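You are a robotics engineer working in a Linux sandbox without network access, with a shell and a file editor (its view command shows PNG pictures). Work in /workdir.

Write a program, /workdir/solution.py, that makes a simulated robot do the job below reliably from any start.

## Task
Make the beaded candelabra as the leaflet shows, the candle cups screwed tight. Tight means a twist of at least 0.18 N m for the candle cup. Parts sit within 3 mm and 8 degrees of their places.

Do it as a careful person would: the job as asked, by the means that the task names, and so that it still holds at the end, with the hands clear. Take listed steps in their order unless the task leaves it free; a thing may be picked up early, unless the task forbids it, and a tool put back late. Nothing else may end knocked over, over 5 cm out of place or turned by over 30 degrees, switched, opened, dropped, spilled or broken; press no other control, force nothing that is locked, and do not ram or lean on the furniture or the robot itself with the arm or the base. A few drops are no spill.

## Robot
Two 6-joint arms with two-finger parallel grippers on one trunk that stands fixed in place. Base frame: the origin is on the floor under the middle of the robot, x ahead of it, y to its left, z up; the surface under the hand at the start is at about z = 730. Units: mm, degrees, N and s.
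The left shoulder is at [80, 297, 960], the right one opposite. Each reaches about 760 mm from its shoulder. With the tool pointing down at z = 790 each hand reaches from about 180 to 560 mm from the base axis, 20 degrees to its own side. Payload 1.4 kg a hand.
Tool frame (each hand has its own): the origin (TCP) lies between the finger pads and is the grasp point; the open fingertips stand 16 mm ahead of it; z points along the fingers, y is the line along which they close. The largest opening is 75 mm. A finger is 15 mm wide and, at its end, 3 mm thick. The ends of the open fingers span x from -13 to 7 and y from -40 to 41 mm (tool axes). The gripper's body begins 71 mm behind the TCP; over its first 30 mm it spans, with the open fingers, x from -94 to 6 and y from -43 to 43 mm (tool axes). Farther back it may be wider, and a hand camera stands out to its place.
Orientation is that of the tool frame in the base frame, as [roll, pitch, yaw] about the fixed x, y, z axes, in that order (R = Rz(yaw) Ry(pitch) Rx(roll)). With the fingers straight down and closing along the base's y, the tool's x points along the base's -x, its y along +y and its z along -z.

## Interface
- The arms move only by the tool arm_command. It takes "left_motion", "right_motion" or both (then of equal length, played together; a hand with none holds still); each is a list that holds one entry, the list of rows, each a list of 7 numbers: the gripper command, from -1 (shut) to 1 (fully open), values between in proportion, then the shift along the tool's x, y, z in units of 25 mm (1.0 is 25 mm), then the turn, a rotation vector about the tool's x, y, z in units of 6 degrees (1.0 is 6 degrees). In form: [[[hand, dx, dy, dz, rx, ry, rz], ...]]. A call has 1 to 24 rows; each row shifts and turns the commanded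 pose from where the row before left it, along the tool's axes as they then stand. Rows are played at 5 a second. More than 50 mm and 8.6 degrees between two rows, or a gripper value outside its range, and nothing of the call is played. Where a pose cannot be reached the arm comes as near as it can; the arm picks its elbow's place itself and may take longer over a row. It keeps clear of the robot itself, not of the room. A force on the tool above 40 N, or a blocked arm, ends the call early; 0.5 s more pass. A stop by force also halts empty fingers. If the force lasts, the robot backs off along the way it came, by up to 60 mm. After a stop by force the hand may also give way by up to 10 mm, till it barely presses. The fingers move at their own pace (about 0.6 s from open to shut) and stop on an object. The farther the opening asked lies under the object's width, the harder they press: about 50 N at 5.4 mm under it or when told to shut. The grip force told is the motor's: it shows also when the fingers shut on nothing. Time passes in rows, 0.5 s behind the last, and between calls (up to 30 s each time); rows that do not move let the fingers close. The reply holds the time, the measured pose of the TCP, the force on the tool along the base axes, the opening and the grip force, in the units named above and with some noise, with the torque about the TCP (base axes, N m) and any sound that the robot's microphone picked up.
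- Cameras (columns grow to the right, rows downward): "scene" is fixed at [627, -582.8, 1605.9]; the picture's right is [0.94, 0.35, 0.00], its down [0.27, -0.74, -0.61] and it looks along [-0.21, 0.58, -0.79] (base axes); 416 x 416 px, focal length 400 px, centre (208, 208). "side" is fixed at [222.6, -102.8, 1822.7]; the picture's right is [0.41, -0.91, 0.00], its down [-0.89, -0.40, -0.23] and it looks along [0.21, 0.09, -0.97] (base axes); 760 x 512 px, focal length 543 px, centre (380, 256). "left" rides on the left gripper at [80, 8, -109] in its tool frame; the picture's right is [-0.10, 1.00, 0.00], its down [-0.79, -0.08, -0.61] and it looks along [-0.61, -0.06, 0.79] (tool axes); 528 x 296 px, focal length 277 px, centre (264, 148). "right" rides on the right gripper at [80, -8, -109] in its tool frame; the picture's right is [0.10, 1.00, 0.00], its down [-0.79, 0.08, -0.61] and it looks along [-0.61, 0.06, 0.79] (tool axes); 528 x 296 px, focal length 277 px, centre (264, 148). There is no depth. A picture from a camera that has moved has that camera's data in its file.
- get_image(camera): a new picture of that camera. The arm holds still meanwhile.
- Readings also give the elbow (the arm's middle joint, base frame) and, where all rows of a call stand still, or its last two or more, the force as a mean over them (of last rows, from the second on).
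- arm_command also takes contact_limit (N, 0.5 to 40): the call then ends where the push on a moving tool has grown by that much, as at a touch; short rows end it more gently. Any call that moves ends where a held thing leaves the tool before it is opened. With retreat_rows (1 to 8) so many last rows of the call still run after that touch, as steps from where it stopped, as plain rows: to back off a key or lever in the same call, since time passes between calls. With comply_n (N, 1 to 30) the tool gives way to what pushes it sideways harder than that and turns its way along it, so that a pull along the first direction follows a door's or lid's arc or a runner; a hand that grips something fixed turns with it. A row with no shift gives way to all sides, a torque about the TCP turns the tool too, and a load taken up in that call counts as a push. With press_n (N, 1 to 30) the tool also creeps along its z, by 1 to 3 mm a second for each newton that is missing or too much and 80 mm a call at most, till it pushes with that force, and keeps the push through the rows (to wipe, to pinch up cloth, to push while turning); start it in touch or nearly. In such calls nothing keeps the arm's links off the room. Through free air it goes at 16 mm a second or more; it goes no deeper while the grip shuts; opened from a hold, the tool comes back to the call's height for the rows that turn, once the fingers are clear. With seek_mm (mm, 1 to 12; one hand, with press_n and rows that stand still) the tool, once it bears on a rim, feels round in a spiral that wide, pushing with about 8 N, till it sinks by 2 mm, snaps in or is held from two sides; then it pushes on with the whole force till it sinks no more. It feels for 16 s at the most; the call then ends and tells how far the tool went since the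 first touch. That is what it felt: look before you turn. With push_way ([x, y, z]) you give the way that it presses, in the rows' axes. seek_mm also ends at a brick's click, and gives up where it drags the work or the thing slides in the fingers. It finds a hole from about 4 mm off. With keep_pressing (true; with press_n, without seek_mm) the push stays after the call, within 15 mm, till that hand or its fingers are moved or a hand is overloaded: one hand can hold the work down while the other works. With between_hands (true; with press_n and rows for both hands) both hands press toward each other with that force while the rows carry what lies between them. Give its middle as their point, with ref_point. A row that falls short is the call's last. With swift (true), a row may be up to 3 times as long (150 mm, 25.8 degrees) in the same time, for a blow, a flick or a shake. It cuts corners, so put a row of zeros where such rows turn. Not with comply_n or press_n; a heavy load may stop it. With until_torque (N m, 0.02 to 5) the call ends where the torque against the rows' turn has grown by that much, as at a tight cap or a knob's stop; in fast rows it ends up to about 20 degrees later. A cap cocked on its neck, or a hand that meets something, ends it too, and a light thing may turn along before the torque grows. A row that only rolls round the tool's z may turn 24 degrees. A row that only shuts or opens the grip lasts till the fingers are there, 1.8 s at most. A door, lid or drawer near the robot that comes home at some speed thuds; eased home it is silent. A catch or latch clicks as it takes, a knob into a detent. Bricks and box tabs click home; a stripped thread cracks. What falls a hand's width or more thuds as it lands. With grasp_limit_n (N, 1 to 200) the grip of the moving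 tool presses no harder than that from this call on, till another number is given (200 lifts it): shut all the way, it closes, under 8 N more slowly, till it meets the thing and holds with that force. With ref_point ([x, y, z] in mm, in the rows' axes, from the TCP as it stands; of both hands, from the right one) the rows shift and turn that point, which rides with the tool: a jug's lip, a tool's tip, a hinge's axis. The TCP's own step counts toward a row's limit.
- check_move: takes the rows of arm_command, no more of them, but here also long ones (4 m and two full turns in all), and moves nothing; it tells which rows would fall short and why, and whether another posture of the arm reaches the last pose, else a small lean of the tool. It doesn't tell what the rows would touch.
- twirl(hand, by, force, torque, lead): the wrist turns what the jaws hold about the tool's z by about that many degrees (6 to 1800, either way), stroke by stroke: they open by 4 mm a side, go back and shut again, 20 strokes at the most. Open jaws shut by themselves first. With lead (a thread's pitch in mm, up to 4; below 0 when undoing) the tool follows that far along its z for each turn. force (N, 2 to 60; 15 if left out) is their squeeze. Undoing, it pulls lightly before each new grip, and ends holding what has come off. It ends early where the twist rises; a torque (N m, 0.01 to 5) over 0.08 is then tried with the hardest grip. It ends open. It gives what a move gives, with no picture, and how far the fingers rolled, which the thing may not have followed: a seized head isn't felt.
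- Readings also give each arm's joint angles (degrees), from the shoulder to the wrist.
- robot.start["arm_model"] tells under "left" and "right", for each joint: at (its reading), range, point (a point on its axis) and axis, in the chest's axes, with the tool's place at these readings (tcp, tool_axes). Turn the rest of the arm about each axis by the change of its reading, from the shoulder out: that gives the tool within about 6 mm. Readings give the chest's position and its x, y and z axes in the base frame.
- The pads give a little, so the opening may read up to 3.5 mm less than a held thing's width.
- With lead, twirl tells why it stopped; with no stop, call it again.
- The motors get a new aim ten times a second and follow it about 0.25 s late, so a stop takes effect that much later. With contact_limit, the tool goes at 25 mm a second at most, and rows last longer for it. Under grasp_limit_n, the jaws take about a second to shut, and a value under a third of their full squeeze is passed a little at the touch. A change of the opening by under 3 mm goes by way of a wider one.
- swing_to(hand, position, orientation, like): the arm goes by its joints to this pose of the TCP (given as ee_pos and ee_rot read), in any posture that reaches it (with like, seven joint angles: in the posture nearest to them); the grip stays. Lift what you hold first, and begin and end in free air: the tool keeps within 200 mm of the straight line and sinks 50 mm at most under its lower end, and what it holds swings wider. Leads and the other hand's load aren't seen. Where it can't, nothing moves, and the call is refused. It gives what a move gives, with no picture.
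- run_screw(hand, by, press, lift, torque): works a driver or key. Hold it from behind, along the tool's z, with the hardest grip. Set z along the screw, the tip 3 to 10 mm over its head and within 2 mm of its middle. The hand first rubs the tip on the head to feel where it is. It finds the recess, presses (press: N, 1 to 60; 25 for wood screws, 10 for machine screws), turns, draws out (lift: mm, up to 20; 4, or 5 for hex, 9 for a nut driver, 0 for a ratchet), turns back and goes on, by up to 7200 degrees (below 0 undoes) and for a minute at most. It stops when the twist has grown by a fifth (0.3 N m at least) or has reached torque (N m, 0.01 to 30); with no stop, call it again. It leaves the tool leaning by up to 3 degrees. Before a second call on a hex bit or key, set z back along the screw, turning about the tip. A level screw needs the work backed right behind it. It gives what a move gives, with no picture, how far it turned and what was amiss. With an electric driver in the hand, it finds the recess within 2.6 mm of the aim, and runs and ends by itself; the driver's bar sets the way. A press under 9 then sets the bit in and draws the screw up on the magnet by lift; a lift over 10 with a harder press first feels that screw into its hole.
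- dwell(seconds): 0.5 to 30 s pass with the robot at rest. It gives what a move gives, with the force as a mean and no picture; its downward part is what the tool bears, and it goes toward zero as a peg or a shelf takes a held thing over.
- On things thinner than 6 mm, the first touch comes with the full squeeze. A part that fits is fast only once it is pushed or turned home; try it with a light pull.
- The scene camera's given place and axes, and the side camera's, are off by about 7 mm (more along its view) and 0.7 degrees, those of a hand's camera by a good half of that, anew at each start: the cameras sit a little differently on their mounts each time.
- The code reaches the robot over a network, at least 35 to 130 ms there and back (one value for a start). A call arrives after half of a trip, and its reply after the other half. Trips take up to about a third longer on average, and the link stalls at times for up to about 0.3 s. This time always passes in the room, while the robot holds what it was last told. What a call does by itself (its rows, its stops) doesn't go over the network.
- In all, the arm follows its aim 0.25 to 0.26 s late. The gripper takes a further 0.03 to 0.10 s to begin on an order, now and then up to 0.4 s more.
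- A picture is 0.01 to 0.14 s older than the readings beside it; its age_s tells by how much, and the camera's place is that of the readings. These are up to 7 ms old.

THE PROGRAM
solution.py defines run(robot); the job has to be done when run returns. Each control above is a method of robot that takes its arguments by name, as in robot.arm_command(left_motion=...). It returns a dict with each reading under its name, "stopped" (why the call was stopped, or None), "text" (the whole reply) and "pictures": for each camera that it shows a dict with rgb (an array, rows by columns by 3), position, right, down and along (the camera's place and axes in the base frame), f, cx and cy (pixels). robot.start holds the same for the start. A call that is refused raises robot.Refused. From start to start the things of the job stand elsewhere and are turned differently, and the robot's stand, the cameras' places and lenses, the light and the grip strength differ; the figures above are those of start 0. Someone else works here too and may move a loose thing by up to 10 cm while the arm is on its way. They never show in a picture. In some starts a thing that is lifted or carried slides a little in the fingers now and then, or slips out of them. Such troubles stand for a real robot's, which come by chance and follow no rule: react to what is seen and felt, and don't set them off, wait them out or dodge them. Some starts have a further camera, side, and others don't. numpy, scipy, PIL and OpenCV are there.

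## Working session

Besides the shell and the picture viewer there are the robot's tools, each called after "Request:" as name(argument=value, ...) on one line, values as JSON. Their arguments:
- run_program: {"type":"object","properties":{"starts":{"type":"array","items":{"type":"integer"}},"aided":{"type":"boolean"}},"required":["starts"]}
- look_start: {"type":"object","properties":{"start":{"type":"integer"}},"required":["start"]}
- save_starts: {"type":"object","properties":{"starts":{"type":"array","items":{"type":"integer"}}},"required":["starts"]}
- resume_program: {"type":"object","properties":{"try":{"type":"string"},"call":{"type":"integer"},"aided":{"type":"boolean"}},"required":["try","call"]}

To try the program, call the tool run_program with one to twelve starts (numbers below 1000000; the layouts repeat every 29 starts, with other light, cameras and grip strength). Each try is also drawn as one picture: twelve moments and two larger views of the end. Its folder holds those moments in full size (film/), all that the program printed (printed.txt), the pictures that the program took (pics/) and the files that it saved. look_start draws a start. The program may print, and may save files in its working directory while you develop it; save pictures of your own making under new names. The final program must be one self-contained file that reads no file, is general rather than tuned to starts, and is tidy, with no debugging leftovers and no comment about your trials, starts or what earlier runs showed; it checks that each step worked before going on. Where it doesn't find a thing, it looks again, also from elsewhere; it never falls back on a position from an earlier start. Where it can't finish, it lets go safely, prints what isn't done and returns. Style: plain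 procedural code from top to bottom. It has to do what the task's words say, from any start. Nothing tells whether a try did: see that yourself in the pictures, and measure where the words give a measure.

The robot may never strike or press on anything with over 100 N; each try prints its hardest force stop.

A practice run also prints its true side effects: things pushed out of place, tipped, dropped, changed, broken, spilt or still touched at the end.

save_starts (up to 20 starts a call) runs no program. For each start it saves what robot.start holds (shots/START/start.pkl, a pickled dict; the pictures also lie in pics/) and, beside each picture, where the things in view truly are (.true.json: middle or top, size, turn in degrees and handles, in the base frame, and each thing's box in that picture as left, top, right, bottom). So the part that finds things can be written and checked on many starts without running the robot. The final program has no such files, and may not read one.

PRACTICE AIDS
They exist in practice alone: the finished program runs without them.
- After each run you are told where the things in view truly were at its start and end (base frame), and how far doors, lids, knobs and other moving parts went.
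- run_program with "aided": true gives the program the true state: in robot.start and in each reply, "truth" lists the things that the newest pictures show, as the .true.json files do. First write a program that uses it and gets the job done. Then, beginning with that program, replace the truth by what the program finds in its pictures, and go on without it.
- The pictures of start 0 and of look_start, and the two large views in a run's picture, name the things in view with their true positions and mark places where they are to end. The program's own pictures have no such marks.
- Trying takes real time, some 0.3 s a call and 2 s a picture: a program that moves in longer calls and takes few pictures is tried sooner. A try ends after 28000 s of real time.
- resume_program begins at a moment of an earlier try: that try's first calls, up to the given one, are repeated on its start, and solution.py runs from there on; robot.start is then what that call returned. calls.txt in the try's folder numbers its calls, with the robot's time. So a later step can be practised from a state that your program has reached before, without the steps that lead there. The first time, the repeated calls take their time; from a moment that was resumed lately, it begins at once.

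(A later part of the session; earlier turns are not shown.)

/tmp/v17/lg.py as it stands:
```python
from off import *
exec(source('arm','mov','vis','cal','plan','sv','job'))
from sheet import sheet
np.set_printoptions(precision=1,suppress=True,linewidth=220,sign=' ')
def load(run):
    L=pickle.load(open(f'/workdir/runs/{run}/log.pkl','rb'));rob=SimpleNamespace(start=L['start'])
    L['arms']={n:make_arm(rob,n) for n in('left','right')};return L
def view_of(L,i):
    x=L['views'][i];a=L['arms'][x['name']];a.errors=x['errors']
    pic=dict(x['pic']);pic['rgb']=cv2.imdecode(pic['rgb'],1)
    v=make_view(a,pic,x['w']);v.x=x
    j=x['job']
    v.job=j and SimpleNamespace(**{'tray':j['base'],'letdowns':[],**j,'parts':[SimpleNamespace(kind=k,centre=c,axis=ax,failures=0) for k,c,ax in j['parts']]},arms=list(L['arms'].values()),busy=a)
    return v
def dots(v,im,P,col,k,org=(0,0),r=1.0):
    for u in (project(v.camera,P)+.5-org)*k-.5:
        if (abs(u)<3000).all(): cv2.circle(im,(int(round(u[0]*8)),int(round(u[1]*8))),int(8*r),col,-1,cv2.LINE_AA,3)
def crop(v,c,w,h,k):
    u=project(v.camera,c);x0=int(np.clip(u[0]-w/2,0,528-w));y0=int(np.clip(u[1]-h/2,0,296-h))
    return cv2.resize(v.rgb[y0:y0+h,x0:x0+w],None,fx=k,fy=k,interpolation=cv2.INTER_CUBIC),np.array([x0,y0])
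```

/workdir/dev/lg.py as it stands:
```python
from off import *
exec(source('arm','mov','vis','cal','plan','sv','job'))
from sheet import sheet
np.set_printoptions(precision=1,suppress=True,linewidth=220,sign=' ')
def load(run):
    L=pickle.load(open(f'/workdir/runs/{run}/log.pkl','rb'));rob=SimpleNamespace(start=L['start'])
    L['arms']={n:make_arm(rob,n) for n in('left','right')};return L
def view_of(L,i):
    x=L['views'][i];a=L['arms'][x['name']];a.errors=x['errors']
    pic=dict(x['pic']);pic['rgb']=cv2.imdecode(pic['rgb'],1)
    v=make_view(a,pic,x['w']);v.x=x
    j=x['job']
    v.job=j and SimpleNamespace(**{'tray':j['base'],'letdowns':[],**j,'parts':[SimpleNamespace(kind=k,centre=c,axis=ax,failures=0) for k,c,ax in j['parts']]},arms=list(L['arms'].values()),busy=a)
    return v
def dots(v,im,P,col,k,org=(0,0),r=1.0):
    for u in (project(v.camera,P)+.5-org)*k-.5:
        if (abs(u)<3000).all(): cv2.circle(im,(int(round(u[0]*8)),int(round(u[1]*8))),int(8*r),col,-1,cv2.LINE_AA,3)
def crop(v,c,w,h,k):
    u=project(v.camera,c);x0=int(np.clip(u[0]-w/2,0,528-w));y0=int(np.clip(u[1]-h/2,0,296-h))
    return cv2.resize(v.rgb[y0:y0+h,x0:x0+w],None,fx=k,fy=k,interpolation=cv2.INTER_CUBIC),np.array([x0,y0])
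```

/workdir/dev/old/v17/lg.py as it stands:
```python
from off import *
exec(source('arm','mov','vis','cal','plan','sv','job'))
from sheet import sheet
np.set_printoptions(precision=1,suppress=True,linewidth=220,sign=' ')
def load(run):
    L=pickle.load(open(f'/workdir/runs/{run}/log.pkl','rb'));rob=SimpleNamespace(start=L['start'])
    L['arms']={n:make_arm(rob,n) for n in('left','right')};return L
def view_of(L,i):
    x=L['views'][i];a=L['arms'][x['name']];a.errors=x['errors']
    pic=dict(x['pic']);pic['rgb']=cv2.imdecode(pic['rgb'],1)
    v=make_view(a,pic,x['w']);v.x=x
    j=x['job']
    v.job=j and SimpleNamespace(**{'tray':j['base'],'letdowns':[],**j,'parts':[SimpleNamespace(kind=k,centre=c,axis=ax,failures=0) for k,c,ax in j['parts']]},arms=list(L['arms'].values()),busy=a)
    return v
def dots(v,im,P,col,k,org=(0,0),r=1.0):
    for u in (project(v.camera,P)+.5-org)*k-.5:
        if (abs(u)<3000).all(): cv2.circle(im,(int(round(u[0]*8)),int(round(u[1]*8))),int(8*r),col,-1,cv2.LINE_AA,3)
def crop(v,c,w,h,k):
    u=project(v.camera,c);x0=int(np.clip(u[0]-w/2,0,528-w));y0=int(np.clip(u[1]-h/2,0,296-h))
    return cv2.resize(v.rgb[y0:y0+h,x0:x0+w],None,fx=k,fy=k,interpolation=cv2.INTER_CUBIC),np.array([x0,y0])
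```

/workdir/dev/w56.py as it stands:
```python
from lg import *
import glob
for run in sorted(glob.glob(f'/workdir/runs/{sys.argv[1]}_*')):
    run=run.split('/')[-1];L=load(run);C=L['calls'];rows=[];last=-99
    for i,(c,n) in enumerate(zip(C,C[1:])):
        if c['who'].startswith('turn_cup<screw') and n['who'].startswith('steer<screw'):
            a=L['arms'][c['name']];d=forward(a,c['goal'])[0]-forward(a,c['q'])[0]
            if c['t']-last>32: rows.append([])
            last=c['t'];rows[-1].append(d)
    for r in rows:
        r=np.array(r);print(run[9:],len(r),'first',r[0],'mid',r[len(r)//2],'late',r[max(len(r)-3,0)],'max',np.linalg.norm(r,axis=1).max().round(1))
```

Request:
run_program(starts=[124,125,126,127,128,129,130,131,132,133,134,135])

```text
start 124: the program ran to its end; ended at 1184 s after 757 calls; force stops 0; side effects: none; picture: runs/027_start124/film.png
truly, at the start (base frame, mm): blue round bead middle [492.0, 316.0, 740.0], turned 6.0 degrees; white disc bead middle [601.0, -206.0, 745.0], turned 100.0 degrees; orange barrel bead middle [700.0, 204.0, 742.0], turned 83.0 degrees; drip dish middle [682.0, 292.0, 735.0], turned 129.0 degrees; green large round bead middle [339.0, -105.0, 743.0], turned -65.0 degrees; white disc bead middle [443.0, -23.0, 745.0], turned 112.0 degrees; red lantern bead middle [562.0, -428.0, 740.0], turned 119.0 degrees; orange barrel bead middle [343.0, 54.0, 742.0], turned 128.0 degrees; red lantern bead middle [498.0, -395.0, 740.0], turned 68.0 degrees; blue round bead middle [644.0, -83.0, 749.0], turned 139.0 degrees; drip dish middle [619.0, 21.0, 744.0], turned -163.0 degrees; blue round bead middle [587.0, -320.0, 749.0], turned -84.0 degrees; white disc bead middle [381.0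, -24.0, 736.0], turned 130.0 degrees; orange barrel bead middle [621.0, -423.0, 742.0], turned 79.0 degrees; drip dish middle [435.0, -221.0, 744.0], turned -96.0 degrees; candle cup middle [650.0, -158.0, 757.0], turned -63.0 degrees
truly, at the end (base frame, mm): blue round bead middle [532.0, 22.0, 771.0], turned -29.0 degrees; white disc bead middle [531.0, -134.0, 788.0], turned 109.0 degrees; orange barrel bead middle [531.0, 22.0, 806.0], turned 60.0 degrees; drip dish middle [531.0, 22.0, 823.0], turned 99.0 degrees; green large round bead middle [531.0, -57.0, 774.0], turned -73.0 degrees; white disc bead middle [532.0, 22.0, 788.0], turned 107.0 degrees; red lantern bead middle [531.0, -57.0, 809.0], turned 160.0 degrees; orange barrel bead middle [531.0, -57.0, 831.0], turned 103.0 degrees; red lantern bead middle [531.0, -56.0, 853.0], turned 106.0 degrees; blue round bead middle [531.0, -56.0, 873.0], turned 152.0 degrees; drip dish middle [531.0, -56.0, 889.0], turned 157.0 degrees; blue round bead middle [531.0, -134.0, 771.0], turned -98.0 degrees; white disc bead middle [531.0, -56.0, 793.0], turned 152.0 degrees; orange barrel bead middle [531.0, -135.0, 806.0], turned 110.0 degrees; drip dish middle [531.0, -134.0, 823.0], turned -89.0 degrees; candle cup middle [531.0, -134.0, 839.0], turned -89.0 degrees
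Done: all parts are on their rods, and the three cups are tight.
end 1183.6 {-1: ['blue', 'white', 'orange', 'dish', 'cup'], 0: ['green', 'white', 'red', 'orange', 'red', 'blue', 'dish', 'cup'], 1: ['blue', 'white', 'orange', 'dish', 'cup']}

start 125: the program ran to its end; ended at 1299 s after 811 calls; force stops 0; side effects: none; picture: runs/027_start125/film.png
truly, at the start (base frame, mm): blue round bead middle [456.0, 288.0, 749.0], turned -56.0 degrees; white disc bead middle [507.0, -179.0, 745.0], turned 93.0 degrees; orange barrel bead middle [462.0, 155.0, 751.0], turned 36.0 degrees; drip dish middle [583.0, 404.0, 735.0], turned 52.0 degrees; green large round bead middle [515.0, -110.0, 752.0], turned -120.0 degrees; white disc bead middle [376.0, 125.0, 736.0], turned 128.0 degrees; red lantern bead middle [598.0, 84.0, 749.0], turned 95.0 degrees; orange barrel bead middle [437.0, 103.0, 751.0], turned 91.0 degrees; red lantern bead middle [341.0, 55.0, 740.0], turned 85.0 degrees; blue round bead middle [455.0, 221.0, 749.0], turned 101.0 degrees; drip dish middle [347.0, 207.0, 735.0], turned 83.0 degrees; blue round bead middle [542.0, -316.0, 740.0], turned -38.0 degrees; white disc bead middle [459.0, 44.0, 745.0], turned 75.0 degrees; orange barrel bead middle [424.0, -32.0, 751.0], turned 90.0 degrees; drip dish middle [425.0, -154.0, 744.0], turned 18.0 degrees; candle cup middle [617.0, -67.0, 757.0], turned 16.0 degrees
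truly, at the end (base frame, mm): blue round bead middle [533.0, 122.0, 771.0], turned -75.0 degrees; white disc bead middle [532.0, -34.0, 788.0], turned 106.0 degrees; orange barrel bead middle [533.0, 122.0, 806.0], turned 34.0 degrees; drip dish middle [533.0, 122.0, 823.0], turned 19.0 degrees; green large round bead middle [533.0, 44.0, 774.0], turned -108.0 degrees; white disc bead middle [533.0, 44.0, 793.0], turned 104.0 degrees; red lantern bead middle [533.0, 44.0, 853.0], turned 98.0 degrees; orange barrel bead middle [533.0, 44.0, 831.0], turned 88.0 degrees; red lantern bead middle [533.0, 44.0, 809.0], turned 97.0 degrees; blue round bead middle [533.0, 44.0, 873.0], turned 80.0 degrees; drip dish middle [533.0, 44.0, 889.0], turned -36.0 degrees; blue round bead middle [532.0, -34.0, 771.0], turned -7.0 degrees; white disc bead middle [533.0, 122.0, 788.0], turned 76.0 degrees; orange barrel bead middle [532.0, -34.0, 806.0], turned 97.0 degrees; drip dish middle [532.0, -34.0, 823.0], turned 36.0 degrees; candle cup middle [532.0, -34.0, 839.0], turned -25.0 degrees
Done: all parts are on their rods, and the three cups are tight.
end 1298.6 {-1: ['blue', 'white', 'orange', 'dish', 'cup'], 0: ['green', 'white', 'red', 'orange', 'red', 'blue', 'dish', 'cup'], 1: ['blue', 'white', 'orange', 'dish', 'cup']}

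start 126: the program ran to its end; ended at 1368 s after 833 calls; force stops 0; side effects: none; picture: runs/027_start126/film.png
truly, at the start (base frame, mm): blue round bead middle [535.0, 243.0, 749.0], turned -60.0 degrees; white disc bead middle [363.0, -105.0, 736.0], turned 128.0 degrees; orange barrel bead middle [313.0, 152.0, 742.0], turned -71.0 degrees; drip dish middle [424.0, 149.0, 744.0], turned -90.0 degrees; green large round bead middle [420.0, -344.0, 743.0], turned 9.0 degrees; white disc bead middle [638.0, 33.0, 745.0], turned -20.0 degrees; red lantern bead middle [287.0, -121.0, 740.0], turned -159.0 degrees; orange barrel bead middle [342.0, 23.0, 742.0], turned -124.0 degrees; red lantern bead middle [484.0, -160.0, 749.0], turned 139.0 degrees; blue round bead middle [553.0, 176.0, 749.0], turned 98.0 degrees; drip dish middle [615.0, 160.0, 744.0], turned -90.0 degrees; blue round bead middle [351.0, -43.0, 740.0], turned -64.0 degrees; white disc bead middle [419.0, -75.0, 745.0], turned -178.0 degrees; orange barrel bead middle [736.0, -308.0, 742.0], turned -70.0 degrees; drip dish middle [542.0, -232.0, 744.0], turned -147.0 degrees; candle cup middle [458.0, -264.0, 757.0], turned 168.0 degrees
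truly, at the end (base frame, mm): blue round bead middle [533.0, 73.0, 771.0], turned -79.0 degrees; white disc bead middle [533.0, 72.0, 788.0], turned 133.0 degrees; orange barrel bead middle [534.0, 73.0, 806.0], turned -67.0 degrees; drip dish middle [533.0, -6.0, 889.0], turned -112.0 degrees; green large round bead middle [533.0, -6.0, 774.0], turned 47.0 degrees; white disc bead middle [533.0, -6.0, 793.0], turned -17.0 degrees; red lantern bead middle [533.0, -6.0, 809.0], turned -132.0 degrees; orange barrel bead middle [532.0, -84.0, 806.0], turned -118.0 degrees; red lantern bead middle [533.0, -6.0, 853.0], turned 150.0 degrees; blue round bead middle [533.0, -6.0, 873.0], turned 67.0 degrees; drip dish middle [533.0, 73.0, 823.0], turned -103.0 degrees; blue round bead middle [532.0, -83.0, 771.0], turned -54.0 degrees; white disc bead middle [532.0, -84.0, 788.0], turned -162.0 degrees; orange barrel bead middle [533.0, -6.0, 831.0], turned -50.0 degrees; drip dish middle [533.0, -83.0, 823.0], turned -131.0 degrees; candle cup middle [532.0, -83.0, 839.0], turned 156.0 degrees
Done: all parts are on their rods, and the three cups are tight.
end 1367.9 {-1: ['blue', 'white', 'orange', 'dish', 'cup'], 0: ['green', 'white', 'red', 'orange', 'red', 'blue', 'dish', 'cup'], 1: ['blue', 'white', 'orange', 'dish', 'cup']}

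start 127: the program ran to its end; ended at 1407 s after 897 calls; force stops 0; side effects: none; picture: runs/027_start127/film.png
truly, at the start (base frame, mm): blue round bead middle [353.0, 161.0, 740.0], turned -83.0 degrees; white disc bead middle [536.0, -164.0, 745.0], turned 55.0 degrees; orange barrel bead middle [420.0, 168.0, 751.0], turned 126.0 degrees; drip dish middle [740.0, 293.0, 735.0], turned 171.0 degrees; green large round bead middle [337.0, -25.0, 743.0], turned -81.0 degrees; white disc bead middle [425.0, 404.0, 736.0], turned 116.0 degrees; red lantern bead middle [443.0, -227.0, 749.0], turned -159.0 degrees; orange barrel bead middle [629.0, 270.0, 751.0], turned 38.0 degrees; red lantern bead middle [295.0, -93.0, 740.0], turned 5.0 degrees; blue round bead middle [551.0, 255.0, 749.0], turned 103.0 degrees; drip dish middle [426.0, 243.0, 744.0], turned 49.0 degrees; blue round bead middle [387.0, -297.0, 740.0], turned -65.0 degrees; white disc bead middle [446.0, -99.0, 745.0], turned 12.0 degrees; orange barrel bead middle [502.0, -214.0, 751.0], turned 12.0 degrees; drip dish middle [637.0, -329.0, 735.0], turned 134.0 degrees; candle cup middle [608.0, -133.0, 757.0], turned -173.0 degrees
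truly, at the end (base frame, mm): blue round bead middle [533.0, 43.0, 873.0], turned -108.0 degrees; white disc bead middle [533.0, -35.0, 788.0], turned 67.0 degrees; orange barrel bead middle [533.0, 43.0, 831.0], turned 134.0 degrees; drip dish middle [533.0, 43.0, 889.0], turned 107.0 degrees; green large round bead middle [533.0, 43.0, 774.0], turned -90.0 degrees; red lantern bead middle [533.0, 43.0, 853.0], turned 177.0 degrees; orange barrel bead middle [533.0, 121.0, 806.0], turned 18.0 degrees; red lantern bead middle [533.0, 43.0, 809.0], turned -13.0 degrees; drip dish middle [533.0, 121.0, 823.0], turned 36.0 degrees; blue round bead middle [533.0, -35.0, 771.0], turned -37.0 degrees; white disc bead middle [532.0, 43.0, 793.0], turned 30.0 degrees; orange barrel bead middle [533.0, -35.0, 806.0], turned 30.0 degrees; drip dish middle [533.0, -35.0, 823.0], turned 166.0 degrees; candle cup middle [533.0, -35.0, 839.0], turned 163.0 degrees; candle cup middle [532.0, 43.0, 905.0], turned -156.0 degrees; candle cup middle [532.0, 121.0, 839.0], turned 43.0 degrees
Done: all parts are on their rods, and the three cups are tight.
end 1406.8 {-1: ['blue', 'white', 'orange', 'dish', 'cup'], 0: ['green', 'white', 'red', 'orange', 'red', 'blue', 'dish', 'cup'], 1: ['blue', 'white', 'orange', 'dish', 'cup']}

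start 128: the program ran to its end; ended at 1639 s after 1024 calls; force stops 0; side effects: none; picture: runs/027_start128/film.png
truly, at the start (base frame, mm): blue round bead middle [544.0, 295.0, 749.0], turned 67.0 degrees; white disc bead middle [448.0, -15.0, 745.0], turned -55.0 degrees; orange barrel bead middle [623.0, 398.0, 742.0], turned -117.0 degrees; drip dish middle [476.0, 310.0, 744.0], turned -146.0 degrees; green large round bead middle [645.0, 24.0, 752.0], turned 102.0 degrees; white disc bead middle [698.0, 371.0, 736.0], turned -131.0 degrees; red lantern bead middle [440.0, 125.0, 749.0], turned 160.0 degrees; orange barrel bead middle [333.0, 386.0, 742.0], turned 50.0 degrees; red lantern bead middle [488.0, -126.0, 749.0], turned 135.0 degrees; blue round bead middle [441.0, -73.0, 749.0], turned 40.0 degrees; drip dish middle [350.0, 159.0, 735.0], turned -58.0 degrees; blue round bead middle [609.0, -142.0, 749.0], turned -16.0 degrees; white disc bead middle [620.0, 70.0, 745.0], turned -92.0 degrees; orange barrel bead middle [419.0, -142.0, 751.0], turned 1.0 degrees; drip dish middle [723.0, -273.0, 735.0], turned -2.0 degrees; candle cup middle [279.0, -110.0, 748.0], turned -99.0 degrees
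truly, at the end (base frame, mm): blue round bead middle [538.0, 127.0, 771.0], turned 47.0 degrees; white disc bead middle [537.0, -29.0, 788.0], turned -39.0 degrees; drip dish middle [538.0, 49.0, 889.0], turned 133.0 degrees; green large round bead middle [537.0, 49.0, 774.0], turned 120.0 degrees; white disc bead middle [538.0, 127.0, 788.0], turned -160.0 degrees; red lantern bead middle [538.0, 49.0, 809.0], turned 146.0 degrees; orange barrel bead middle [538.0, 49.0, 831.0], turned 2.0 degrees; red lantern bead middle [538.0, 49.0, 853.0], turned 148.0 degrees; blue round bead middle [538.0, 49.0, 873.0], turned 52.0 degrees; drip dish middle [538.0, 127.0, 823.0], turned -54.0 degrees; blue round bead middle [538.0, -29.0, 771.0], turned -3.0 degrees; white disc bead middle [538.0, 49.0, 793.0], turned -75.0 degrees; orange barrel bead middle [538.0, -29.0, 806.0], turned 18.0 degrees; drip dish middle [538.0, -29.0, 823.0], turned 24.0 degrees; candle cup middle [538.0, 127.0, 839.0], turned -94.0 degrees; candle cup middle [537.0, -29.0, 839.0], turned 119.0 degrees
Done: all parts are on their rods, and the three cups are tight.
end 1638.7 {-1: ['blue', 'white', 'orange', 'dish', 'cup'], 0: ['green', 'white', 'red', 'orange', 'red', 'blue', 'dish', 'cup'], 1: ['blue', 'white', 'orange', 'dish', 'cup']}

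start 129: the program ran to its end; ended at 1390 s after 865 calls; force stops 0; side effects: none; picture: runs/027_start129/film.png
truly, at the start (base frame, mm): blue round bead middle [351.0, 144.0, 740.0], turned -129.0 degrees; white disc bead middle [348.0, -127.0, 736.0], turned 57.0 degrees; orange barrel bead middle [446.0, 47.0, 751.0], turned -50.0 degrees; drip dish middle [489.0, 237.0, 744.0], turned 64.0 degrees; green large round bead middle [619.0, 85.0, 752.0], turned -59.0 degrees; white disc bead middle [342.0, 393.0, 736.0], turned -35.0 degrees; red lantern bead middle [620.0, 141.0, 749.0], turned 2.0 degrees; orange barrel bead middle [456.0, 160.0, 751.0], turned -97.0 degrees; red lantern bead middle [660.0, -287.0, 740.0], turned 102.0 degrees; blue round bead middle [530.0, 394.0, 740.0], turned -5.0 degrees; drip dish middle [360.0, 276.0, 735.0], turned 139.0 degrees; blue round bead middle [341.0, 60.0, 740.0], turned 17.0 degrees; white disc bead middle [582.0, 201.0, 745.0], turned 99.0 degrees; orange barrel bead middle [453.0, -295.0, 742.0], turned -137.0 degrees; drip dish middle [579.0, -170.0, 744.0], turned -22.0 degrees; candle cup middle [646.0, -21.0, 757.0], turned -26.0 degrees
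truly, at the end (base frame, mm): blue round bead middle [532.0, 44.0, 873.0], turned -158.0 degrees; white disc bead middle [530.0, -34.0, 788.0], turned 76.0 degrees; orange barrel bead middle [532.0, 44.0, 831.0], turned -49.0 degrees; drip dish middle [532.0, 44.0, 889.0], turned -11.0 degrees; green large round bead middle [531.0, 44.0, 774.0], turned -79.0 degrees; white disc bead middle [532.0, 122.0, 788.0], turned -75.0 degrees; red lantern bead middle [532.0, 44.0, 809.0], turned -12.0 degrees; orange barrel bead middle [533.0, 122.0, 806.0], turned -100.0 degrees; red lantern bead middle [532.0, 44.0, 853.0], turned 132.0 degrees; blue round bead middle [532.0, 122.0, 771.0], turned -38.0 degrees; drip dish middle [532.0, 122.0, 823.0], turned 120.0 degrees; blue round bead middle [530.0, -33.0, 771.0], turned 22.0 degrees; white disc bead middle [532.0, 44.0, 793.0], turned 79.0 degrees; orange barrel bead middle [530.0, -34.0, 806.0], turned -110.0 degrees; drip dish middle [530.0, -34.0, 823.0], turned -8.0 degrees; candle cup middle [531.0, 44.0, 905.0], turned -82.0 degrees
Done: all parts are on their rods, and the three cups are tight.
end 1389.9 {-1: ['blue', 'white', 'orange', 'dish', 'cup'], 0: ['green', 'white', 'red', 'orange', 'red', 'blue', 'dish', 'cup'], 1: ['blue', 'white', 'orange', 'dish', 'cup']}

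start 130: the program ran to its end; ended at 1248 s after 804 calls; force stops 0; side effects: none; picture: runs/027_start130/film.png
truly, at the start (base frame, mm): blue round bead middle [623.0, 42.0, 749.0], turned 122.0 degrees; white disc bead middle [626.0, -322.0, 745.0], turned -134.0 degrees; orange barrel bead middle [602.0, 271.0, 742.0], turned 120.0 degrees; drip dish middle [405.0, 280.0, 735.0], turned 130.0 degrees; green large round bead middle [309.0, -124.0, 743.0], turned -148.0 degrees; white disc bead middle [612.0, 130.0, 745.0], turned 96.0 degrees; red lantern bead middle [563.0, -337.0, 750.0], turned -8.0 degrees; orange barrel bead middle [584.0, 212.0, 751.0], turned 114.0 degrees; red lantern bead middle [606.0, -244.0, 749.0], turned 52.0 degrees; blue round bead middle [493.0, 300.0, 740.0], turned 110.0 degrees; drip dish middle [427.0, 110.0, 744.0], turned 90.0 degrees; blue round bead middle [428.0, -156.0, 749.0], turned 12.0 degrees; white disc bead middle [508.0, 100.0, 745.0], turned -165.0 degrees; orange barrel bead middle [584.0, -400.0, 742.0], turned -143.0 degrees; drip dish middle [318.0, -356.0, 735.0], turned -13.0 degrees; candle cup middle [427.0, -224.0, 757.0], turned -153.0 degrees
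truly, at the end (base frame, mm): blue round bead middle [532.0, -56.0, 873.0], turned 108.0 degrees; white disc bead middle [532.0, -135.0, 788.0], turned -77.0 degrees; orange barrel bead middle [532.0, -56.0, 831.0], turned 72.0 degrees; drip dish middle [533.0, 22.0, 823.0], turned 134.0 degrees; green large round bead middle [532.0, -56.0, 774.0], turned -168.0 degrees; white disc bead middle [533.0, -57.0, 793.0], turned 74.0 degrees; red lantern bead middle [532.0, -57.0, 853.0], turned 38.0 degrees; orange barrel bead middle [533.0, 21.0, 806.0], turned 106.0 degrees; red lantern bead middle [532.0, -57.0, 809.0], turned 72.0 degrees; blue round bead middle [532.0, 22.0, 771.0], turned 78.0 degrees; drip dish middle [532.0, -56.0, 889.0], turned 13.0 degrees; blue round bead middle [532.0, -135.0, 771.0], turned 11.0 degrees; white disc bead middle [532.0, 21.0, 788.0], turned -174.0 degrees; orange barrel bead middle [533.0, -134.0, 806.0], turned -113.0 degrees; drip dish middle [533.0, -134.0, 823.0], turned 43.0 degrees; candle cup middle [532.0, -134.0, 839.0], turned -173.0 degrees
Done: all parts are on their rods, and the three cups are tight.
end 1247.8 {-1: ['blue', 'white', 'orange', 'dish', 'cup'], 0: ['green', 'white', 'red', 'orange', 'red', 'blue', 'dish', 'cup'], 1: ['blue', 'white', 'orange', 'dish', 'cup']}

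start 131: the program ran to its end; ended at 1297 s after 807 calls; force stops 0; side effects: none; picture: runs/027_start131/film.png
truly, at the start (base frame, mm): blue round bead middle [444.0, 359.0, 749.0], turned -116.0 degrees; white disc bead middle [344.0, -204.0, 736.0], turned 167.0 degrees; orange barrel bead middle [615.0, 44.0, 751.0], turned -66.0 degrees; drip dish middle [595.0, 450.0, 735.0], turned 69.0 degrees; green large round bead middle [589.0, -221.0, 746.0], turned 80.0 degrees; white disc bead middle [328.0, 272.0, 736.0], turned -97.0 degrees; red lantern bead middle [428.0, -173.0, 749.0], turned -90.0 degrees; orange barrel bead middle [608.0, 340.0, 751.0], turned -2.0 degrees; red lantern bead middle [333.0, -130.0, 740.0], turned 31.0 degrees; blue round bead middle [362.0, 184.0, 740.0], turned 148.0 degrees; drip dish middle [463.0, 452.0, 735.0], turned 87.0 degrees; blue round bead middle [611.0, -104.0, 749.0], turned 62.0 degrees; white disc bead middle [440.0, 227.0, 745.0], turned -9.0 degrees; orange barrel bead middle [620.0, -11.0, 751.0], turned -58.0 degrees; drip dish middle [435.0, -86.0, 744.0], turned -40.0 degrees; candle cup middle [726.0, -152.0, 748.0], turned 88.0 degrees
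truly, at the end (base frame, mm): blue round bead middle [531.0, 172.0, 771.0], turned -118.0 degrees; white disc bead middle [529.0, 16.0, 788.0], turned -166.0 degrees; orange barrel bead middle [530.0, 94.0, 831.0], turned -79.0 degrees; drip dish middle [530.0, 94.0, 889.0], turned 41.0 degrees; green large round bead middle [531.0, 94.0, 774.0], turned 67.0 degrees; white disc bead middle [530.0, 94.0, 793.0], turned -123.0 degrees; red lantern bead middle [530.0, 93.0, 853.0], turned -63.0 degrees; orange barrel bead middle [531.0, 171.0, 806.0], turned -22.0 degrees; red lantern bead middle [531.0, 94.0, 809.0], turned 63.0 degrees; blue round bead middle [530.0, 94.0, 873.0], turned 144.0 degrees; drip dish middle [531.0, 172.0, 823.0], turned 50.0 degrees; blue round bead middle [530.0, 16.0, 771.0], turned 74.0 degrees; white disc bead middle [531.0, 172.0, 788.0], turned -15.0 degrees; orange barrel bead middle [530.0, 15.0, 806.0], turned -63.0 degrees; drip dish middle [530.0, 16.0, 823.0], turned -15.0 degrees; candle cup middle [531.0, 94.0, 905.0], turned 55.0 degrees
Done: all parts are on their rods, and the three cups are tight.
end 1297.1 {-1: ['blue', 'white', 'orange', 'dish', 'cup'], 0: ['green', 'white', 'red', 'orange', 'red', 'blue', 'dish', 'cup'], 1: ['blue', 'white', 'orange', 'dish', 'cup']}

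start 132: the program ran to its end; ended at 1310 s after 804 calls; force stops 0; side effects: none; picture: runs/027_start132/film.png
truly, at the start (base frame, mm): blue round bead middle [643.0, 34.0, 749.0], turned -160.0 degrees; white disc bead middle [738.0, -246.0, 736.0], turned 17.0 degrees; orange barrel bead middle [764.0, 303.0, 742.0], turned -117.0 degrees; drip dish middle [634.0, 171.0, 744.0], turned 156.0 degrees; green large round bead middle [503.0, -299.0, 743.0], turned -48.0 degrees; white disc bead middle [438.0, 245.0, 745.0], turned 74.0 degrees; red lantern bead middle [353.0, 119.0, 740.0], turned 35.0 degrees; orange barrel bead middle [574.0, 270.0, 751.0], turned -93.0 degrees; red lantern bead middle [459.0, 157.0, 749.0], turned -168.0 degrees; blue round bead middle [706.0, 336.0, 740.0], turned 124.0 degrees; drip dish middle [331.0, -40.0, 735.0], turned -97.0 degrees; blue round bead middle [626.0, -153.0, 749.0], turned -66.0 degrees; white disc bead middle [574.0, 383.0, 736.0], turned 133.0 degrees; orange barrel bead middle [384.0, -303.0, 742.0], turned 112.0 degrees; drip dish middle [432.0, -137.0, 744.0], turned -27.0 degrees; candle cup middle [576.0, -297.0, 748.0], turned -132.0 degrees
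truly, at the end (base frame, mm): blue round bead middle [532.0, 45.0, 873.0], turned -166.0 degrees; white disc bead middle [532.0, -33.0, 788.0], turned 40.0 degrees; orange barrel bead middle [532.0, 45.0, 831.0], turned -157.0 degrees; drip dish middle [531.0, 123.0, 823.0], turned 148.0 degrees; green large round bead middle [531.0, 44.0, 774.0], turned -12.0 degrees; white disc bead middle [531.0, 45.0, 793.0], turned 53.0 degrees; red lantern bead middle [531.0, 44.0, 809.0], turned 16.0 degrees; orange barrel bead middle [531.0, 123.0, 806.0], turned -112.0 degrees; red lantern bead middle [532.0, 45.0, 853.0], turned -171.0 degrees; blue round bead middle [532.0, 123.0, 771.0], turned 100.0 degrees; drip dish middle [532.0, 44.0, 889.0], turned -95.0 degrees; blue round bead middle [532.0, -34.0, 771.0], turned -51.0 degrees; white disc bead middle [531.0, 123.0, 788.0], turned 102.0 degrees; orange barrel bead middle [532.0, -34.0, 806.0], turned 141.0 degrees; drip dish middle [532.0, -33.0, 823.0], turned -22.0 degrees; candle cup middle [532.0, -34.0, 839.0], turned -137.0 degrees
Done: all parts are on their rods, and the three cups are tight.
end 1309.9 {-1: ['blue', 'white', 'orange', 'dish', 'cup'], 0: ['green', 'white', 'red', 'orange', 'red', 'blue', 'dish', 'cup'], 1: ['blue', 'white', 'orange', 'dish', 'cup']}

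start 133: the program ran to its end; ended at 1497 s after 896 calls; force stops 0; side effects: none; picture: runs/027_start133/film.png
truly, at the start (base frame, mm): blue round bead middle [477.0, 251.0, 749.0], turned -147.0 degrees; white disc bead middle [532.0, -210.0, 745.0], turned -120.0 degrees; orange barrel bead middle [462.0, 127.0, 751.0], turned 134.0 degrees; drip dish middle [571.0, 182.0, 744.0], turned 161.0 degrees; green large round bead middle [491.0, 43.0, 752.0], turned 166.0 degrees; white disc bead middle [402.0, 93.0, 736.0], turned -162.0 degrees; red lantern bead middle [635.0, -339.0, 740.0], turned 69.0 degrees; orange barrel bead middle [523.0, 362.0, 742.0], turned 70.0 degrees; red lantern bead middle [468.0, -270.0, 749.0], turned 104.0 degrees; blue round bead middle [687.0, 347.0, 740.0], turned -4.0 degrees; drip dish middle [665.0, 160.0, 744.0], turned -90.0 degrees; blue round bead middle [410.0, -349.0, 740.0], turned -56.0 degrees; white disc bead middle [508.0, 124.0, 745.0], turned -24.0 degrees; orange barrel bead middle [430.0, -32.0, 742.0], turned -83.0 degrees; drip dish middle [675.0, 96.0, 744.0], turned 68.0 degrees; candle cup middle [676.0, -41.0, 757.0], turned 146.0 degrees
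truly, at the end (base frame, mm): blue round bead middle [584.0, -5.0, 873.0], turned -174.0 degrees; white disc bead middle [584.0, -83.0, 788.0], turned -110.0 degrees; orange barrel bead middle [584.0, -5.0, 831.0], turned 152.0 degrees; drip dish middle [585.0, 73.0, 823.0], turned 149.0 degrees; green large round bead middle [584.0, -5.0, 774.0], turned 156.0 degrees; white disc bead middle [584.0, -5.0, 793.0], turned 177.0 degrees; red lantern bead middle [584.0, -5.0, 853.0], turned 101.0 degrees; orange barrel bead middle [584.0, 73.0, 806.0], turned 38.0 degrees; red lantern bead middle [584.0, -5.0, 809.0], turned 117.0 degrees; blue round bead middle [584.0, 73.0, 771.0], turned -32.0 degrees; drip dish middle [584.0, -83.0, 823.0], turned -89.0 degrees; blue round bead middle [584.0, -84.0, 771.0], turned -26.0 degrees; white disc bead middle [584.0, 73.0, 788.0], turned -25.0 degrees; orange barrel bead middle [584.0, -83.0, 806.0], turned -62.0 degrees; drip dish middle [584.0, -5.0, 889.0], turned 78.0 degrees; candle cup middle [584.0, 73.0, 839.0], turned 139.0 degrees
Done: all parts are on their rods, and the three cups are tight.
end 1496.5 {-1: ['blue', 'white', 'orange', 'dish', 'cup'], 0: ['green', 'white', 'red', 'orange', 'red', 'blue', 'dish', 'cup'], 1: ['blue', 'white', 'orange', 'dish', 'cup']}

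start 134: the program ran to its end; ended at 1299 s after 816 calls; force stops 0; side effects: none; picture: runs/027_start134/film.png
truly, at the start (base frame, mm): blue round bead middle [431.0, -47.0, 749.0], turned -81.0 degrees; white disc bead middle [321.0, -62.0, 736.0], turned 157.0 degrees; orange barrel bead middle [476.0, 366.0, 742.0], turned -73.0 degrees; drip dish middle [567.0, 281.0, 744.0], turned -107.0 degrees; green large round bead middle [452.0, -172.0, 752.0], turned 100.0 degrees; white disc bead middle [416.0, 302.0, 745.0], turned -73.0 degrees; red lantern bead middle [519.0, -225.0, 749.0], turned 24.0 degrees; orange barrel bead middle [561.0, 372.0, 740.0], turned 177.0 degrees; red lantern bead middle [629.0, 119.0, 749.0], turned -15.0 degrees; blue round bead middle [379.0, 43.0, 740.0], turned 127.0 degrees; drip dish middle [342.0, 119.0, 735.0], turned -62.0 degrees; blue round bead middle [593.0, -101.0, 749.0], turned 4.0 degrees; white disc bead middle [442.0, 171.0, 745.0], turned 30.0 degrees; orange barrel bead middle [568.0, -324.0, 742.0], turned 164.0 degrees; drip dish middle [624.0, -34.0, 744.0], turned -104.0 degrees; candle cup middle [444.0, -228.0, 757.0], turned 34.0 degrees
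truly, at the end (base frame, mm): blue round bead middle [531.0, 122.0, 771.0], turned -59.0 degrees; white disc bead middle [530.0, -34.0, 788.0], turned 177.0 degrees; drip dish middle [532.0, 122.0, 823.0], turned -127.0 degrees; green large round bead middle [531.0, 44.0, 774.0], turned 142.0 degrees; white disc bead middle [531.0, 122.0, 788.0], turned -94.0 degrees; red lantern bead middle [532.0, 44.0, 853.0], turned -3.0 degrees; orange barrel bead middle [531.0, 44.0, 831.0], turned -32.0 degrees; red lantern bead middle [531.0, 44.0, 809.0], turned -29.0 degrees; blue round bead middle [532.0, 43.0, 873.0], turned 99.0 degrees; drip dish middle [532.0, 44.0, 889.0], turned -84.0 degrees; blue round bead middle [530.0, -35.0, 771.0], turned 12.0 degrees; white disc bead middle [531.0, 43.0, 793.0], turned 19.0 degrees; orange barrel bead middle [530.0, -34.0, 806.0], turned -165.0 degrees; drip dish middle [530.0, -34.0, 823.0], turned -90.0 degrees; candle cup middle [530.0, -34.0, 839.0], turned 19.0 degrees; candle cup middle [532.0, 122.0, 839.0], turned -160.0 degrees
Done: all parts are on their rods, and the three cups are tight.
end 1299.3 {-1: ['blue', 'white', 'orange', 'dish', 'cup'], 0: ['green', 'white', 'red', 'orange', 'red', 'blue', 'dish', 'cup'], 1: ['blue', 'white', 'orange', 'dish', 'cup']}

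start 135: the program ran to its end; ended at 1230 s after 762 calls; force stops 0; side effects: none; picture: runs/027_start135/film.png
truly, at the start (base frame, mm): blue round bead middle [458.0, 70.0, 749.0], turned 117.0 degrees; white disc bead middle [562.0, -179.0, 745.0], turned -111.0 degrees; orange barrel bead middle [423.0, 337.0, 751.0], turned -88.0 degrees; drip dish middle [629.0, 141.0, 744.0], turned -27.0 degrees; green large round bead middle [347.0, -20.0, 743.0], turned 148.0 degrees; white disc bead middle [429.0, 191.0, 745.0], turned 5.0 degrees; red lantern bead middle [420.0, 3.0, 749.0], turned -83.0 degrees; orange barrel bead middle [587.0, 443.0, 742.0], turned 89.0 degrees; red lantern bead middle [321.0, -188.0, 740.0], turned 75.0 degrees; blue round bead middle [625.0, 62.0, 749.0], turned 0.0 degrees; drip dish middle [430.0, 265.0, 744.0], turned -178.0 degrees; blue round bead middle [617.0, 15.0, 749.0], turned -54.0 degrees; white disc bead middle [579.0, 278.0, 745.0], turned 116.0 degrees; orange barrel bead middle [352.0, 146.0, 742.0], turned 58.0 degrees; drip dish middle [448.0, -161.0, 744.0], turned -70.0 degrees; candle cup middle [491.0, -263.0, 748.0], turned -75.0 degrees
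truly, at the end (base frame, mm): blue round bead middle [531.0, 172.0, 771.0], turned 130.0 degrees; white disc bead middle [530.0, 16.0, 788.0], turned -142.0 degrees; orange barrel bead middle [530.0, 94.0, 831.0], turned -119.0 degrees; drip dish middle [530.0, 94.0, 889.0], turned -131.0 degrees; green large round bead middle [531.0, 94.0, 774.0], turned 172.0 degrees; white disc bead middle [531.0, 94.0, 793.0], turned 3.0 degrees; red lantern bead middle [530.0, 94.0, 853.0], turned -94.0 degrees; red lantern bead middle [530.0, 94.0, 809.0], turned 114.0 degrees; blue round bead middle [530.0, 94.0, 873.0], turned -26.0 degrees; drip dish middle [530.0, 172.0, 823.0], turned 171.0 degrees; blue round bead middle [530.0, 16.0, 771.0], turned -63.0 degrees; white disc bead middle [530.0, 172.0, 788.0], turned 102.0 degrees; orange barrel bead middle [530.0, 16.0, 806.0], turned 54.0 degrees; drip dish middle [530.0, 16.0, 823.0], turned -29.0 degrees; candle cup middle [530.0, 16.0, 839.0], turned -76.0 degrees; candle cup middle [531.0, 172.0, 839.0], turned -11.0 degrees
Done: all parts are on their rods, and the three cups are tight.
end 1230.0 {-1: ['blue', 'white', 'orange', 'dish', 'cup'], 0: ['green', 'white', 'red', 'orange', 'red', 'blue', 'dish', 'cup'], 1: ['blue', 'white', 'orange', 'dish', 'cup']}
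```

```bash
cd /workdir; python3 dev/w56.py 027 2>&1 | tail -40; for d in runs/027_start*; do echo $d $(grep -c "stop " $d/out.txt) stops, takes-failed $(grep -c " take None" $d/out.txt) searches $(grep -c SEARCHED $d/out.txt) feelF $(grep -c "FEEL.*False" $d/out.txt) thud $(grep -ci "thud" $d/out.txt) regain $(grep -c REGAIN $d/out.txt); grep TIGHTEN $d/out.txt | sed 's/^/    /' | cut -c1-130; done
```

```text
124 13 first [-0.7 -0.1 -0.5] mid [-2.6 -1.4  0.5] late [-1.6  0.2  0.3] max 3.0
124 12 first [-0.8 -0.7  0.5] mid [-0.6 -0.6 -0.5] late [-0.3 -1.  -0.3] max 1.6
124 16 first [-1.8 -0.4 -0.3] mid [-1.7  1.1 -1.6] late [-1.9  1.8  0.8] max 2.7
125 12 first [-1.  -1.2  0.3] mid [-0.2  0.6 -0.1] late [-0.7 -1.  -0.7] max 1.9
125 15 first [-1.  -0.5 -1.7] mid [-0.6 -0.  -0.4] late [ 0.4  0.5  0.7] max 3.1
125 19 first [-0.  -0.9 -1.6] mid [-1.2  0.7 -0.8] late [-1.3 -2.4 -1.1] max 3.8
126 13 first [-2.  -1.  -1.2] mid [-0.2 -1.6 -0.2] late [ 0.  -2.2 -0. ] max 2.6
126 12 first [-1.5  1.1  0. ] mid [-1.4  0.7  0.2] late [-1.2  0.7  0. ] max 1.9
126 20 first [-0.7 -0.2  0.9] mid [ 0.5 -1.1 -0.4] late [ 0.3 -0.2  0.7] max 2.0
127 14 first [ 0.9  0.   0.3] mid [ 1.8 -0.3  0.5] late [ 0.7 -0.5  0.4] max 2.9
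127 15 first [-0.4 -1.   0.4] mid [ 0.2 -0.9  0.3] late [-1.   0.6  1. ] max 2.6
127 18 first [-0.3  1.7  1.9] mid [-1.7  0.4 -0.3] late [ 0.2  0.1 -1. ] max 2.6
128 12 first [-0.3 -0.1 -0.7] mid [ 0.2 -1.4 -1.7] late [-0.8 -1.  -1. ] max 2.6
128 12 first [-0.3 -0.7 -0.4] mid [-0.9 -0.1 -3.1] late [-0.9 -0.6 -2.1] max 3.2
128 18 first [-0.3 -1.6 -2.2] mid [-1.4 -0.6 -1.4] late [-0.5 -1.5 -0.5] max 2.8
129 14 first [-1.1 -1.2 -1.3] mid [ 0.1  0.5 -1.2] late [-0.6  0.5 -0.3] max 2.9
129 13 first [-1.9 -0.1 -1.7] mid [-0.6  1.4 -1.2] late [-1.   1.1  1. ] max 3.4
129 20 first [-1.3 -3.3 -1.8] mid [-0.7 -2.   1.3] late [-0.8 -0.9 -1.8] max 4.0
130 12 first [-2.   0.5  1. ] mid [-1.9 -0.6  1.2] late [-1.5 -0.5  0.5] max 3.5
130 12 first [-1.5 -1.5 -0.8] mid [-1.7  0.3 -0.2] late [-1.8 -1.3 -0.8] max 2.7
130 17 first [ 0.3 -1.  -1.3] mid [ 0.7  1.4 -1.2] late [-0.3  0.5 -0.6] max 3.0
131 12 first [-0.4  0.5 -0.4] mid [-0.9 -0.1 -0.5] late [-0.5 -0.3 -0.4] max 1.6
131 13 first [ 0.4  0.7 -0.1] mid [-0.5  1.4 -1. ] late [-0.7  0.9 -0.3] max 1.8
131 18 first [-0.1 -1.1 -0.9] mid [-0.8  1.2 -1.1] late [-0.3  0.1  1. ] max 2.5
132 13 first [-0.8 -0.5  0.4] mid [-0.3 -1.   0.4] late [-0.6 -2.1 -0.7] max 2.9
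132 13 first [-1.4 -0.4  1.5] mid [-2.7  0.   1.3] late [-2.1 -0.4  0.5] max 3.0
132 19 first [-1.7 -1.9 -3. ] mid [-0.2  0.5 -1. ] late [-0.6 -0.   0.3] max 3.9
133 17 first [-0.9 -0.4 -1.5] mid [-1.  -3.1  0.2] late [-0.2 -0.9  1. ] max 4.1
133 16 first [-1.2  0.6 -1.1] mid [ 1.3  1.4  0.6] late [ 0.3 -0.7 -1.5] max 2.3
133 23 first [-1.3 -0.5  0.4] mid [-0.6 -0.2 -1.5] late [ 0.3  0.2  0.5] max 2.6
134 12 first [-1.1 -1.  -0.5] mid [-1.5 -1.8  0.3] late [-0.3 -2.4 -0.4] max 2.7
134 13 first [-0.8 -0.9 -0.7] mid [-0.2  0.8  0.5] late [ 0.   1.1 -0.1] max 2.2
134 18 first [-1.4  1.1 -2.2] mid [ 0.4 -0.2 -1.6] late [ 0.1  0.4 -0.1] max 3.2
135 13 first [-1.  -0.1 -0.3] mid [ 1.1  0.1 -0.7] late [ 2.1  0.4 -0.6] max 3.3
135 14 first [-0.8 -0.4 -1.6] mid [ 0.8 -1.5 -1.6] late [ 0.8 -0.5 -0.2] max 2.4
135 16 first [-0.6 -0.5  0.9] mid [-0.1 -2.9  0.5] late [-0.6 -0.2  0.8] max 3.0
runs/027_start124 5 stops, takes-failed 0 searches 0 feelF 1 thud 0 regain 0
     714.7 #494 TIGHTEN True [0.14, 0.17, 0.17, 0.19, 0.22, 0.28, 0.25, 0.43]
     898.0 #605 TIGHTEN True [0.15, 0.17, 0.19, 0.23, 0.24, 0.26, 0.25, 0.32, 0.34]
    1177.3 #752 TIGHTEN True [0.18, 0.2, 0.19, 0.27, 0.26, 0.27, 0.28, 0.36]
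runs/027_start125 10 stops, takes-failed 0 searches 0 feelF 6 thud 0 regain 0
     744.6 #517 TIGHTEN True [0.08, 0.2, 0.22, 0.27, 0.27, 0.27, 0.34]
     961.4 #635 TIGHTEN False [0.15, 0.15, 0.21, 0.19, 0.27, 0.25, 0.25, 0.3, 0.3, 0.32]
     977.5 #649 TIGHTEN True [0.27, 0.32, 0.38]
    1291.1 #806 TIGHTEN True [0.17, 0.12, 0.16, 0.16, 0.23, 0.21, 0.24, 0.29, 0.25, 0.34]
runs/027_start126 9 stops, takes-failed 0 searches 0 feelF 7 thud 0 regain 0
     814.6 #545 TIGHTEN True [0.16, 0.23, 0.29, 0.29, 0.28, 0.33]
    1023.2 #662 TIGHTEN True [0.19, 0.23, 0.26, 0.23, 0.31, 0.3, 0.34]
    1345.7 #815 TIGHTEN False [0.11, 0.12, 0.14, 0.18, 0.15, 0.23, 0.17, 0.2, 0.24, 0.24]
    1361.0 #828 TIGHTEN True [0.22, 0.35]
runs/027_start127 10 stops, takes-failed 1 searches 1 feelF 9 thud 0 regain 0
     787.5 #566 TIGHTEN False [0.09, 0.14, 0.18, 0.2, 0.22, 0.26, 0.26, 0.24, 0.25, 0.29]
     801.2 #579 TIGHTEN True [0.26, 0.38]
    1024.9 #697 TIGHTEN False [0.27, 0.26, 0.24, 0.31, 0.24, 0.23, 0.22, 0.16, 0.2, 0.2]
    1044.2 #712 TIGHTEN True [0.29, 0.3, 0.31, 0.38]
    1381.8 #877 TIGHTEN False [0.18, 0.16, 0.2, 0.19, 0.15, 0.2, 0.22, 0.27, 0.26, 0.23]
    1400.3 #892 TIGHTEN True [0.26, 0.28, 0.3, 0.34]
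runs/027_start128 12 stops, takes-failed 15 searches 4 feelF 3 thud 0 regain 0
     782.9 #543 TIGHTEN True [0.16, 0.22, 0.2, 0.25, 0.26, 0.29, 0.33, 0.22, 0.33]
    1127.7 #752 TIGHTEN True [0.21, 0.19, 0.23, 0.27, 0.28, 0.3, 0.35]
    1612.9 #1003 TIGHTEN False [0.13, 0.2, 0.16, 0.21, 0.25, 0.21, 0.25, 0.22, 0.27, 0.28]
    1632.2 #1019 TIGHTEN True [0.19, 0.29, 0.3, 0.31, 0.35]
runs/027_start129 11 stops, takes-failed 1 searches 0 feelF 4 thud 0 regain 1
     744.0 #512 TIGHTEN False [0.11, 0.19, 0.22, 0.22, 0.22, 0.24, 0.26, 0.31, 0.31, 0.33]
     760.0 #526 TIGHTEN True [0.26, 0.3, 0.37]
     981.2 #645 TIGHTEN True [0.18, 0.17, 0.24, 0.22, 0.32, 0.28, 0.32, 0.32, 0.35]
    1364.1 #845 TIGHTEN False [0.11, 0.12, 0.17, 0.12, 0.14, 0.19, 0.2, 0.25, 0.27, 0.29]
    1382.7 #860 TIGHTEN True [0.3, 0.29, 0.3, 0.38]
runs/027_start130 10 stops, takes-failed 0 searches 1 feelF 3 thud 0 regain 0
     725.5 #504 TIGHTEN True [0.19, 0.17, 0.2, 0.19, 0.26, 0.27, 0.31, 0.27, 0.33]
     898.7 #611 TIGHTEN True [0.17, 0.27, 0.29, 0.3, 0.43]
    1225.4 #786 TIGHTEN False [0.18, 0.17, 0.2, 0.25, 0.24, 0.26, 0.24, 0.27, 0.26, 0.25]
    1241.3 #799 TIGHTEN True [0.24, 0.33]
runs/027_start131 9 stops, takes-failed 3 searches 1 feelF 2 thud 0 regain 0
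     738.3 #504 TIGHTEN True [0.07, 0.16, 0.31, 0.31, 0.32, 0.34]
     972.0 #630 TIGHTEN True [0.23, 0.21, 0.32, 0.22, 0.22, 0.26, 0.26, 0.29, 0.33]
    1270.3 #785 TIGHTEN False [0.14, 0.15, 0.16, 0.17, 0.23, 0.25, 0.23, 0.22, 0.25, 0.28]
    1290.7 #802 TIGHTEN True [0.18, 0.2, 0.18, 0.25, 0.32, 0.35]
runs/027_start132 7 stops, takes-failed 0 searches 0 feelF 2 thud 0 regain 0
     768.8 #519 TIGHTEN True [0.09, 0.2, 0.19, 0.2, 0.23, 0.26, 0.46]
     979.6 #634 TIGHTEN True [0.18, 0.2, 0.28, 0.29, 0.3, 0.32, 0.39]
    1284.4 #783 TIGHTEN False [0.09, 0.15, 0.15, 0.15, 0.15, 0.19, 0.24, 0.23, 0.27, 0.27]
    1302.3 #798 TIGHTEN True [0.21, 0.29, 0.3, 0.34]
runs/027_start133 8 stops, takes-failed 0 searches 1 feelF 3 thud 0 regain 0
     816.6 #537 TIGHTEN False [0.13, 0.15, 0.17, 0.19, 0.19, 0.12, 0.08, 0.16, 0.19, 0.2]
     832.5 #551 TIGHTEN True [0.19, 0.28, 0.33]
    1107.7 #695 TIGHTEN False [0.1, 0.14, 0.11, 0.15, 0.22, 0.21, 0.24, 0.25, 0.27, 0.27]
    1127.2 #708 TIGHTEN True [0.28, 0.36]
    1474.4 #879 TIGHTEN False [0.14, 0.17, 0.14, 0.23, 0.2, 0.17, 0.26, 0.3, 0.27, 0.32]
    1489.1 #891 TIGHTEN True [0.33]
runs/027_start134 8 stops, takes-failed 1 searches 0 feelF 2 thud 0 regain 0
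     731.5 #513 TIGHTEN True [0.19, 0.23, 0.27, 0.29, 0.27, 0.32, 0.35]
     948.9 #629 TIGHTEN True [0.14, 0.19, 0.26, 0.24, 0.3, 0.26, 0.32, 0.35]
    1270.3 #792 TIGHTEN False [0.11, 0.12, 0.15, 0.15, 0.19, 0.19, 0.17, 0.19, 0.22, 0.24]
    1292.8 #811 TIGHTEN True [0.09, 0.17, 0.17, 0.29, 0.25, 0.31, 0.32, 0.33]
runs/027_start135 7 stops, takes-failed 0 searches 0 feelF 2 thud 0 regain 0
     715.2 #495 TIGHTEN True [0.12, 0.18, 0.19, 0.22, 0.26, 0.28, 0.29, 0.27, 0.32, 0.37]
     945.2 #619 TIGHTEN True [0.15, 0.17, 0.23, 0.18, 0.21, 0.25, 0.26, 0.28, 0.33]
    1223.2 #757 TIGHTEN True [0.12, 0.19, 0.18, 0.24, 0.15, 0.26, 0.25, 0.43]
```

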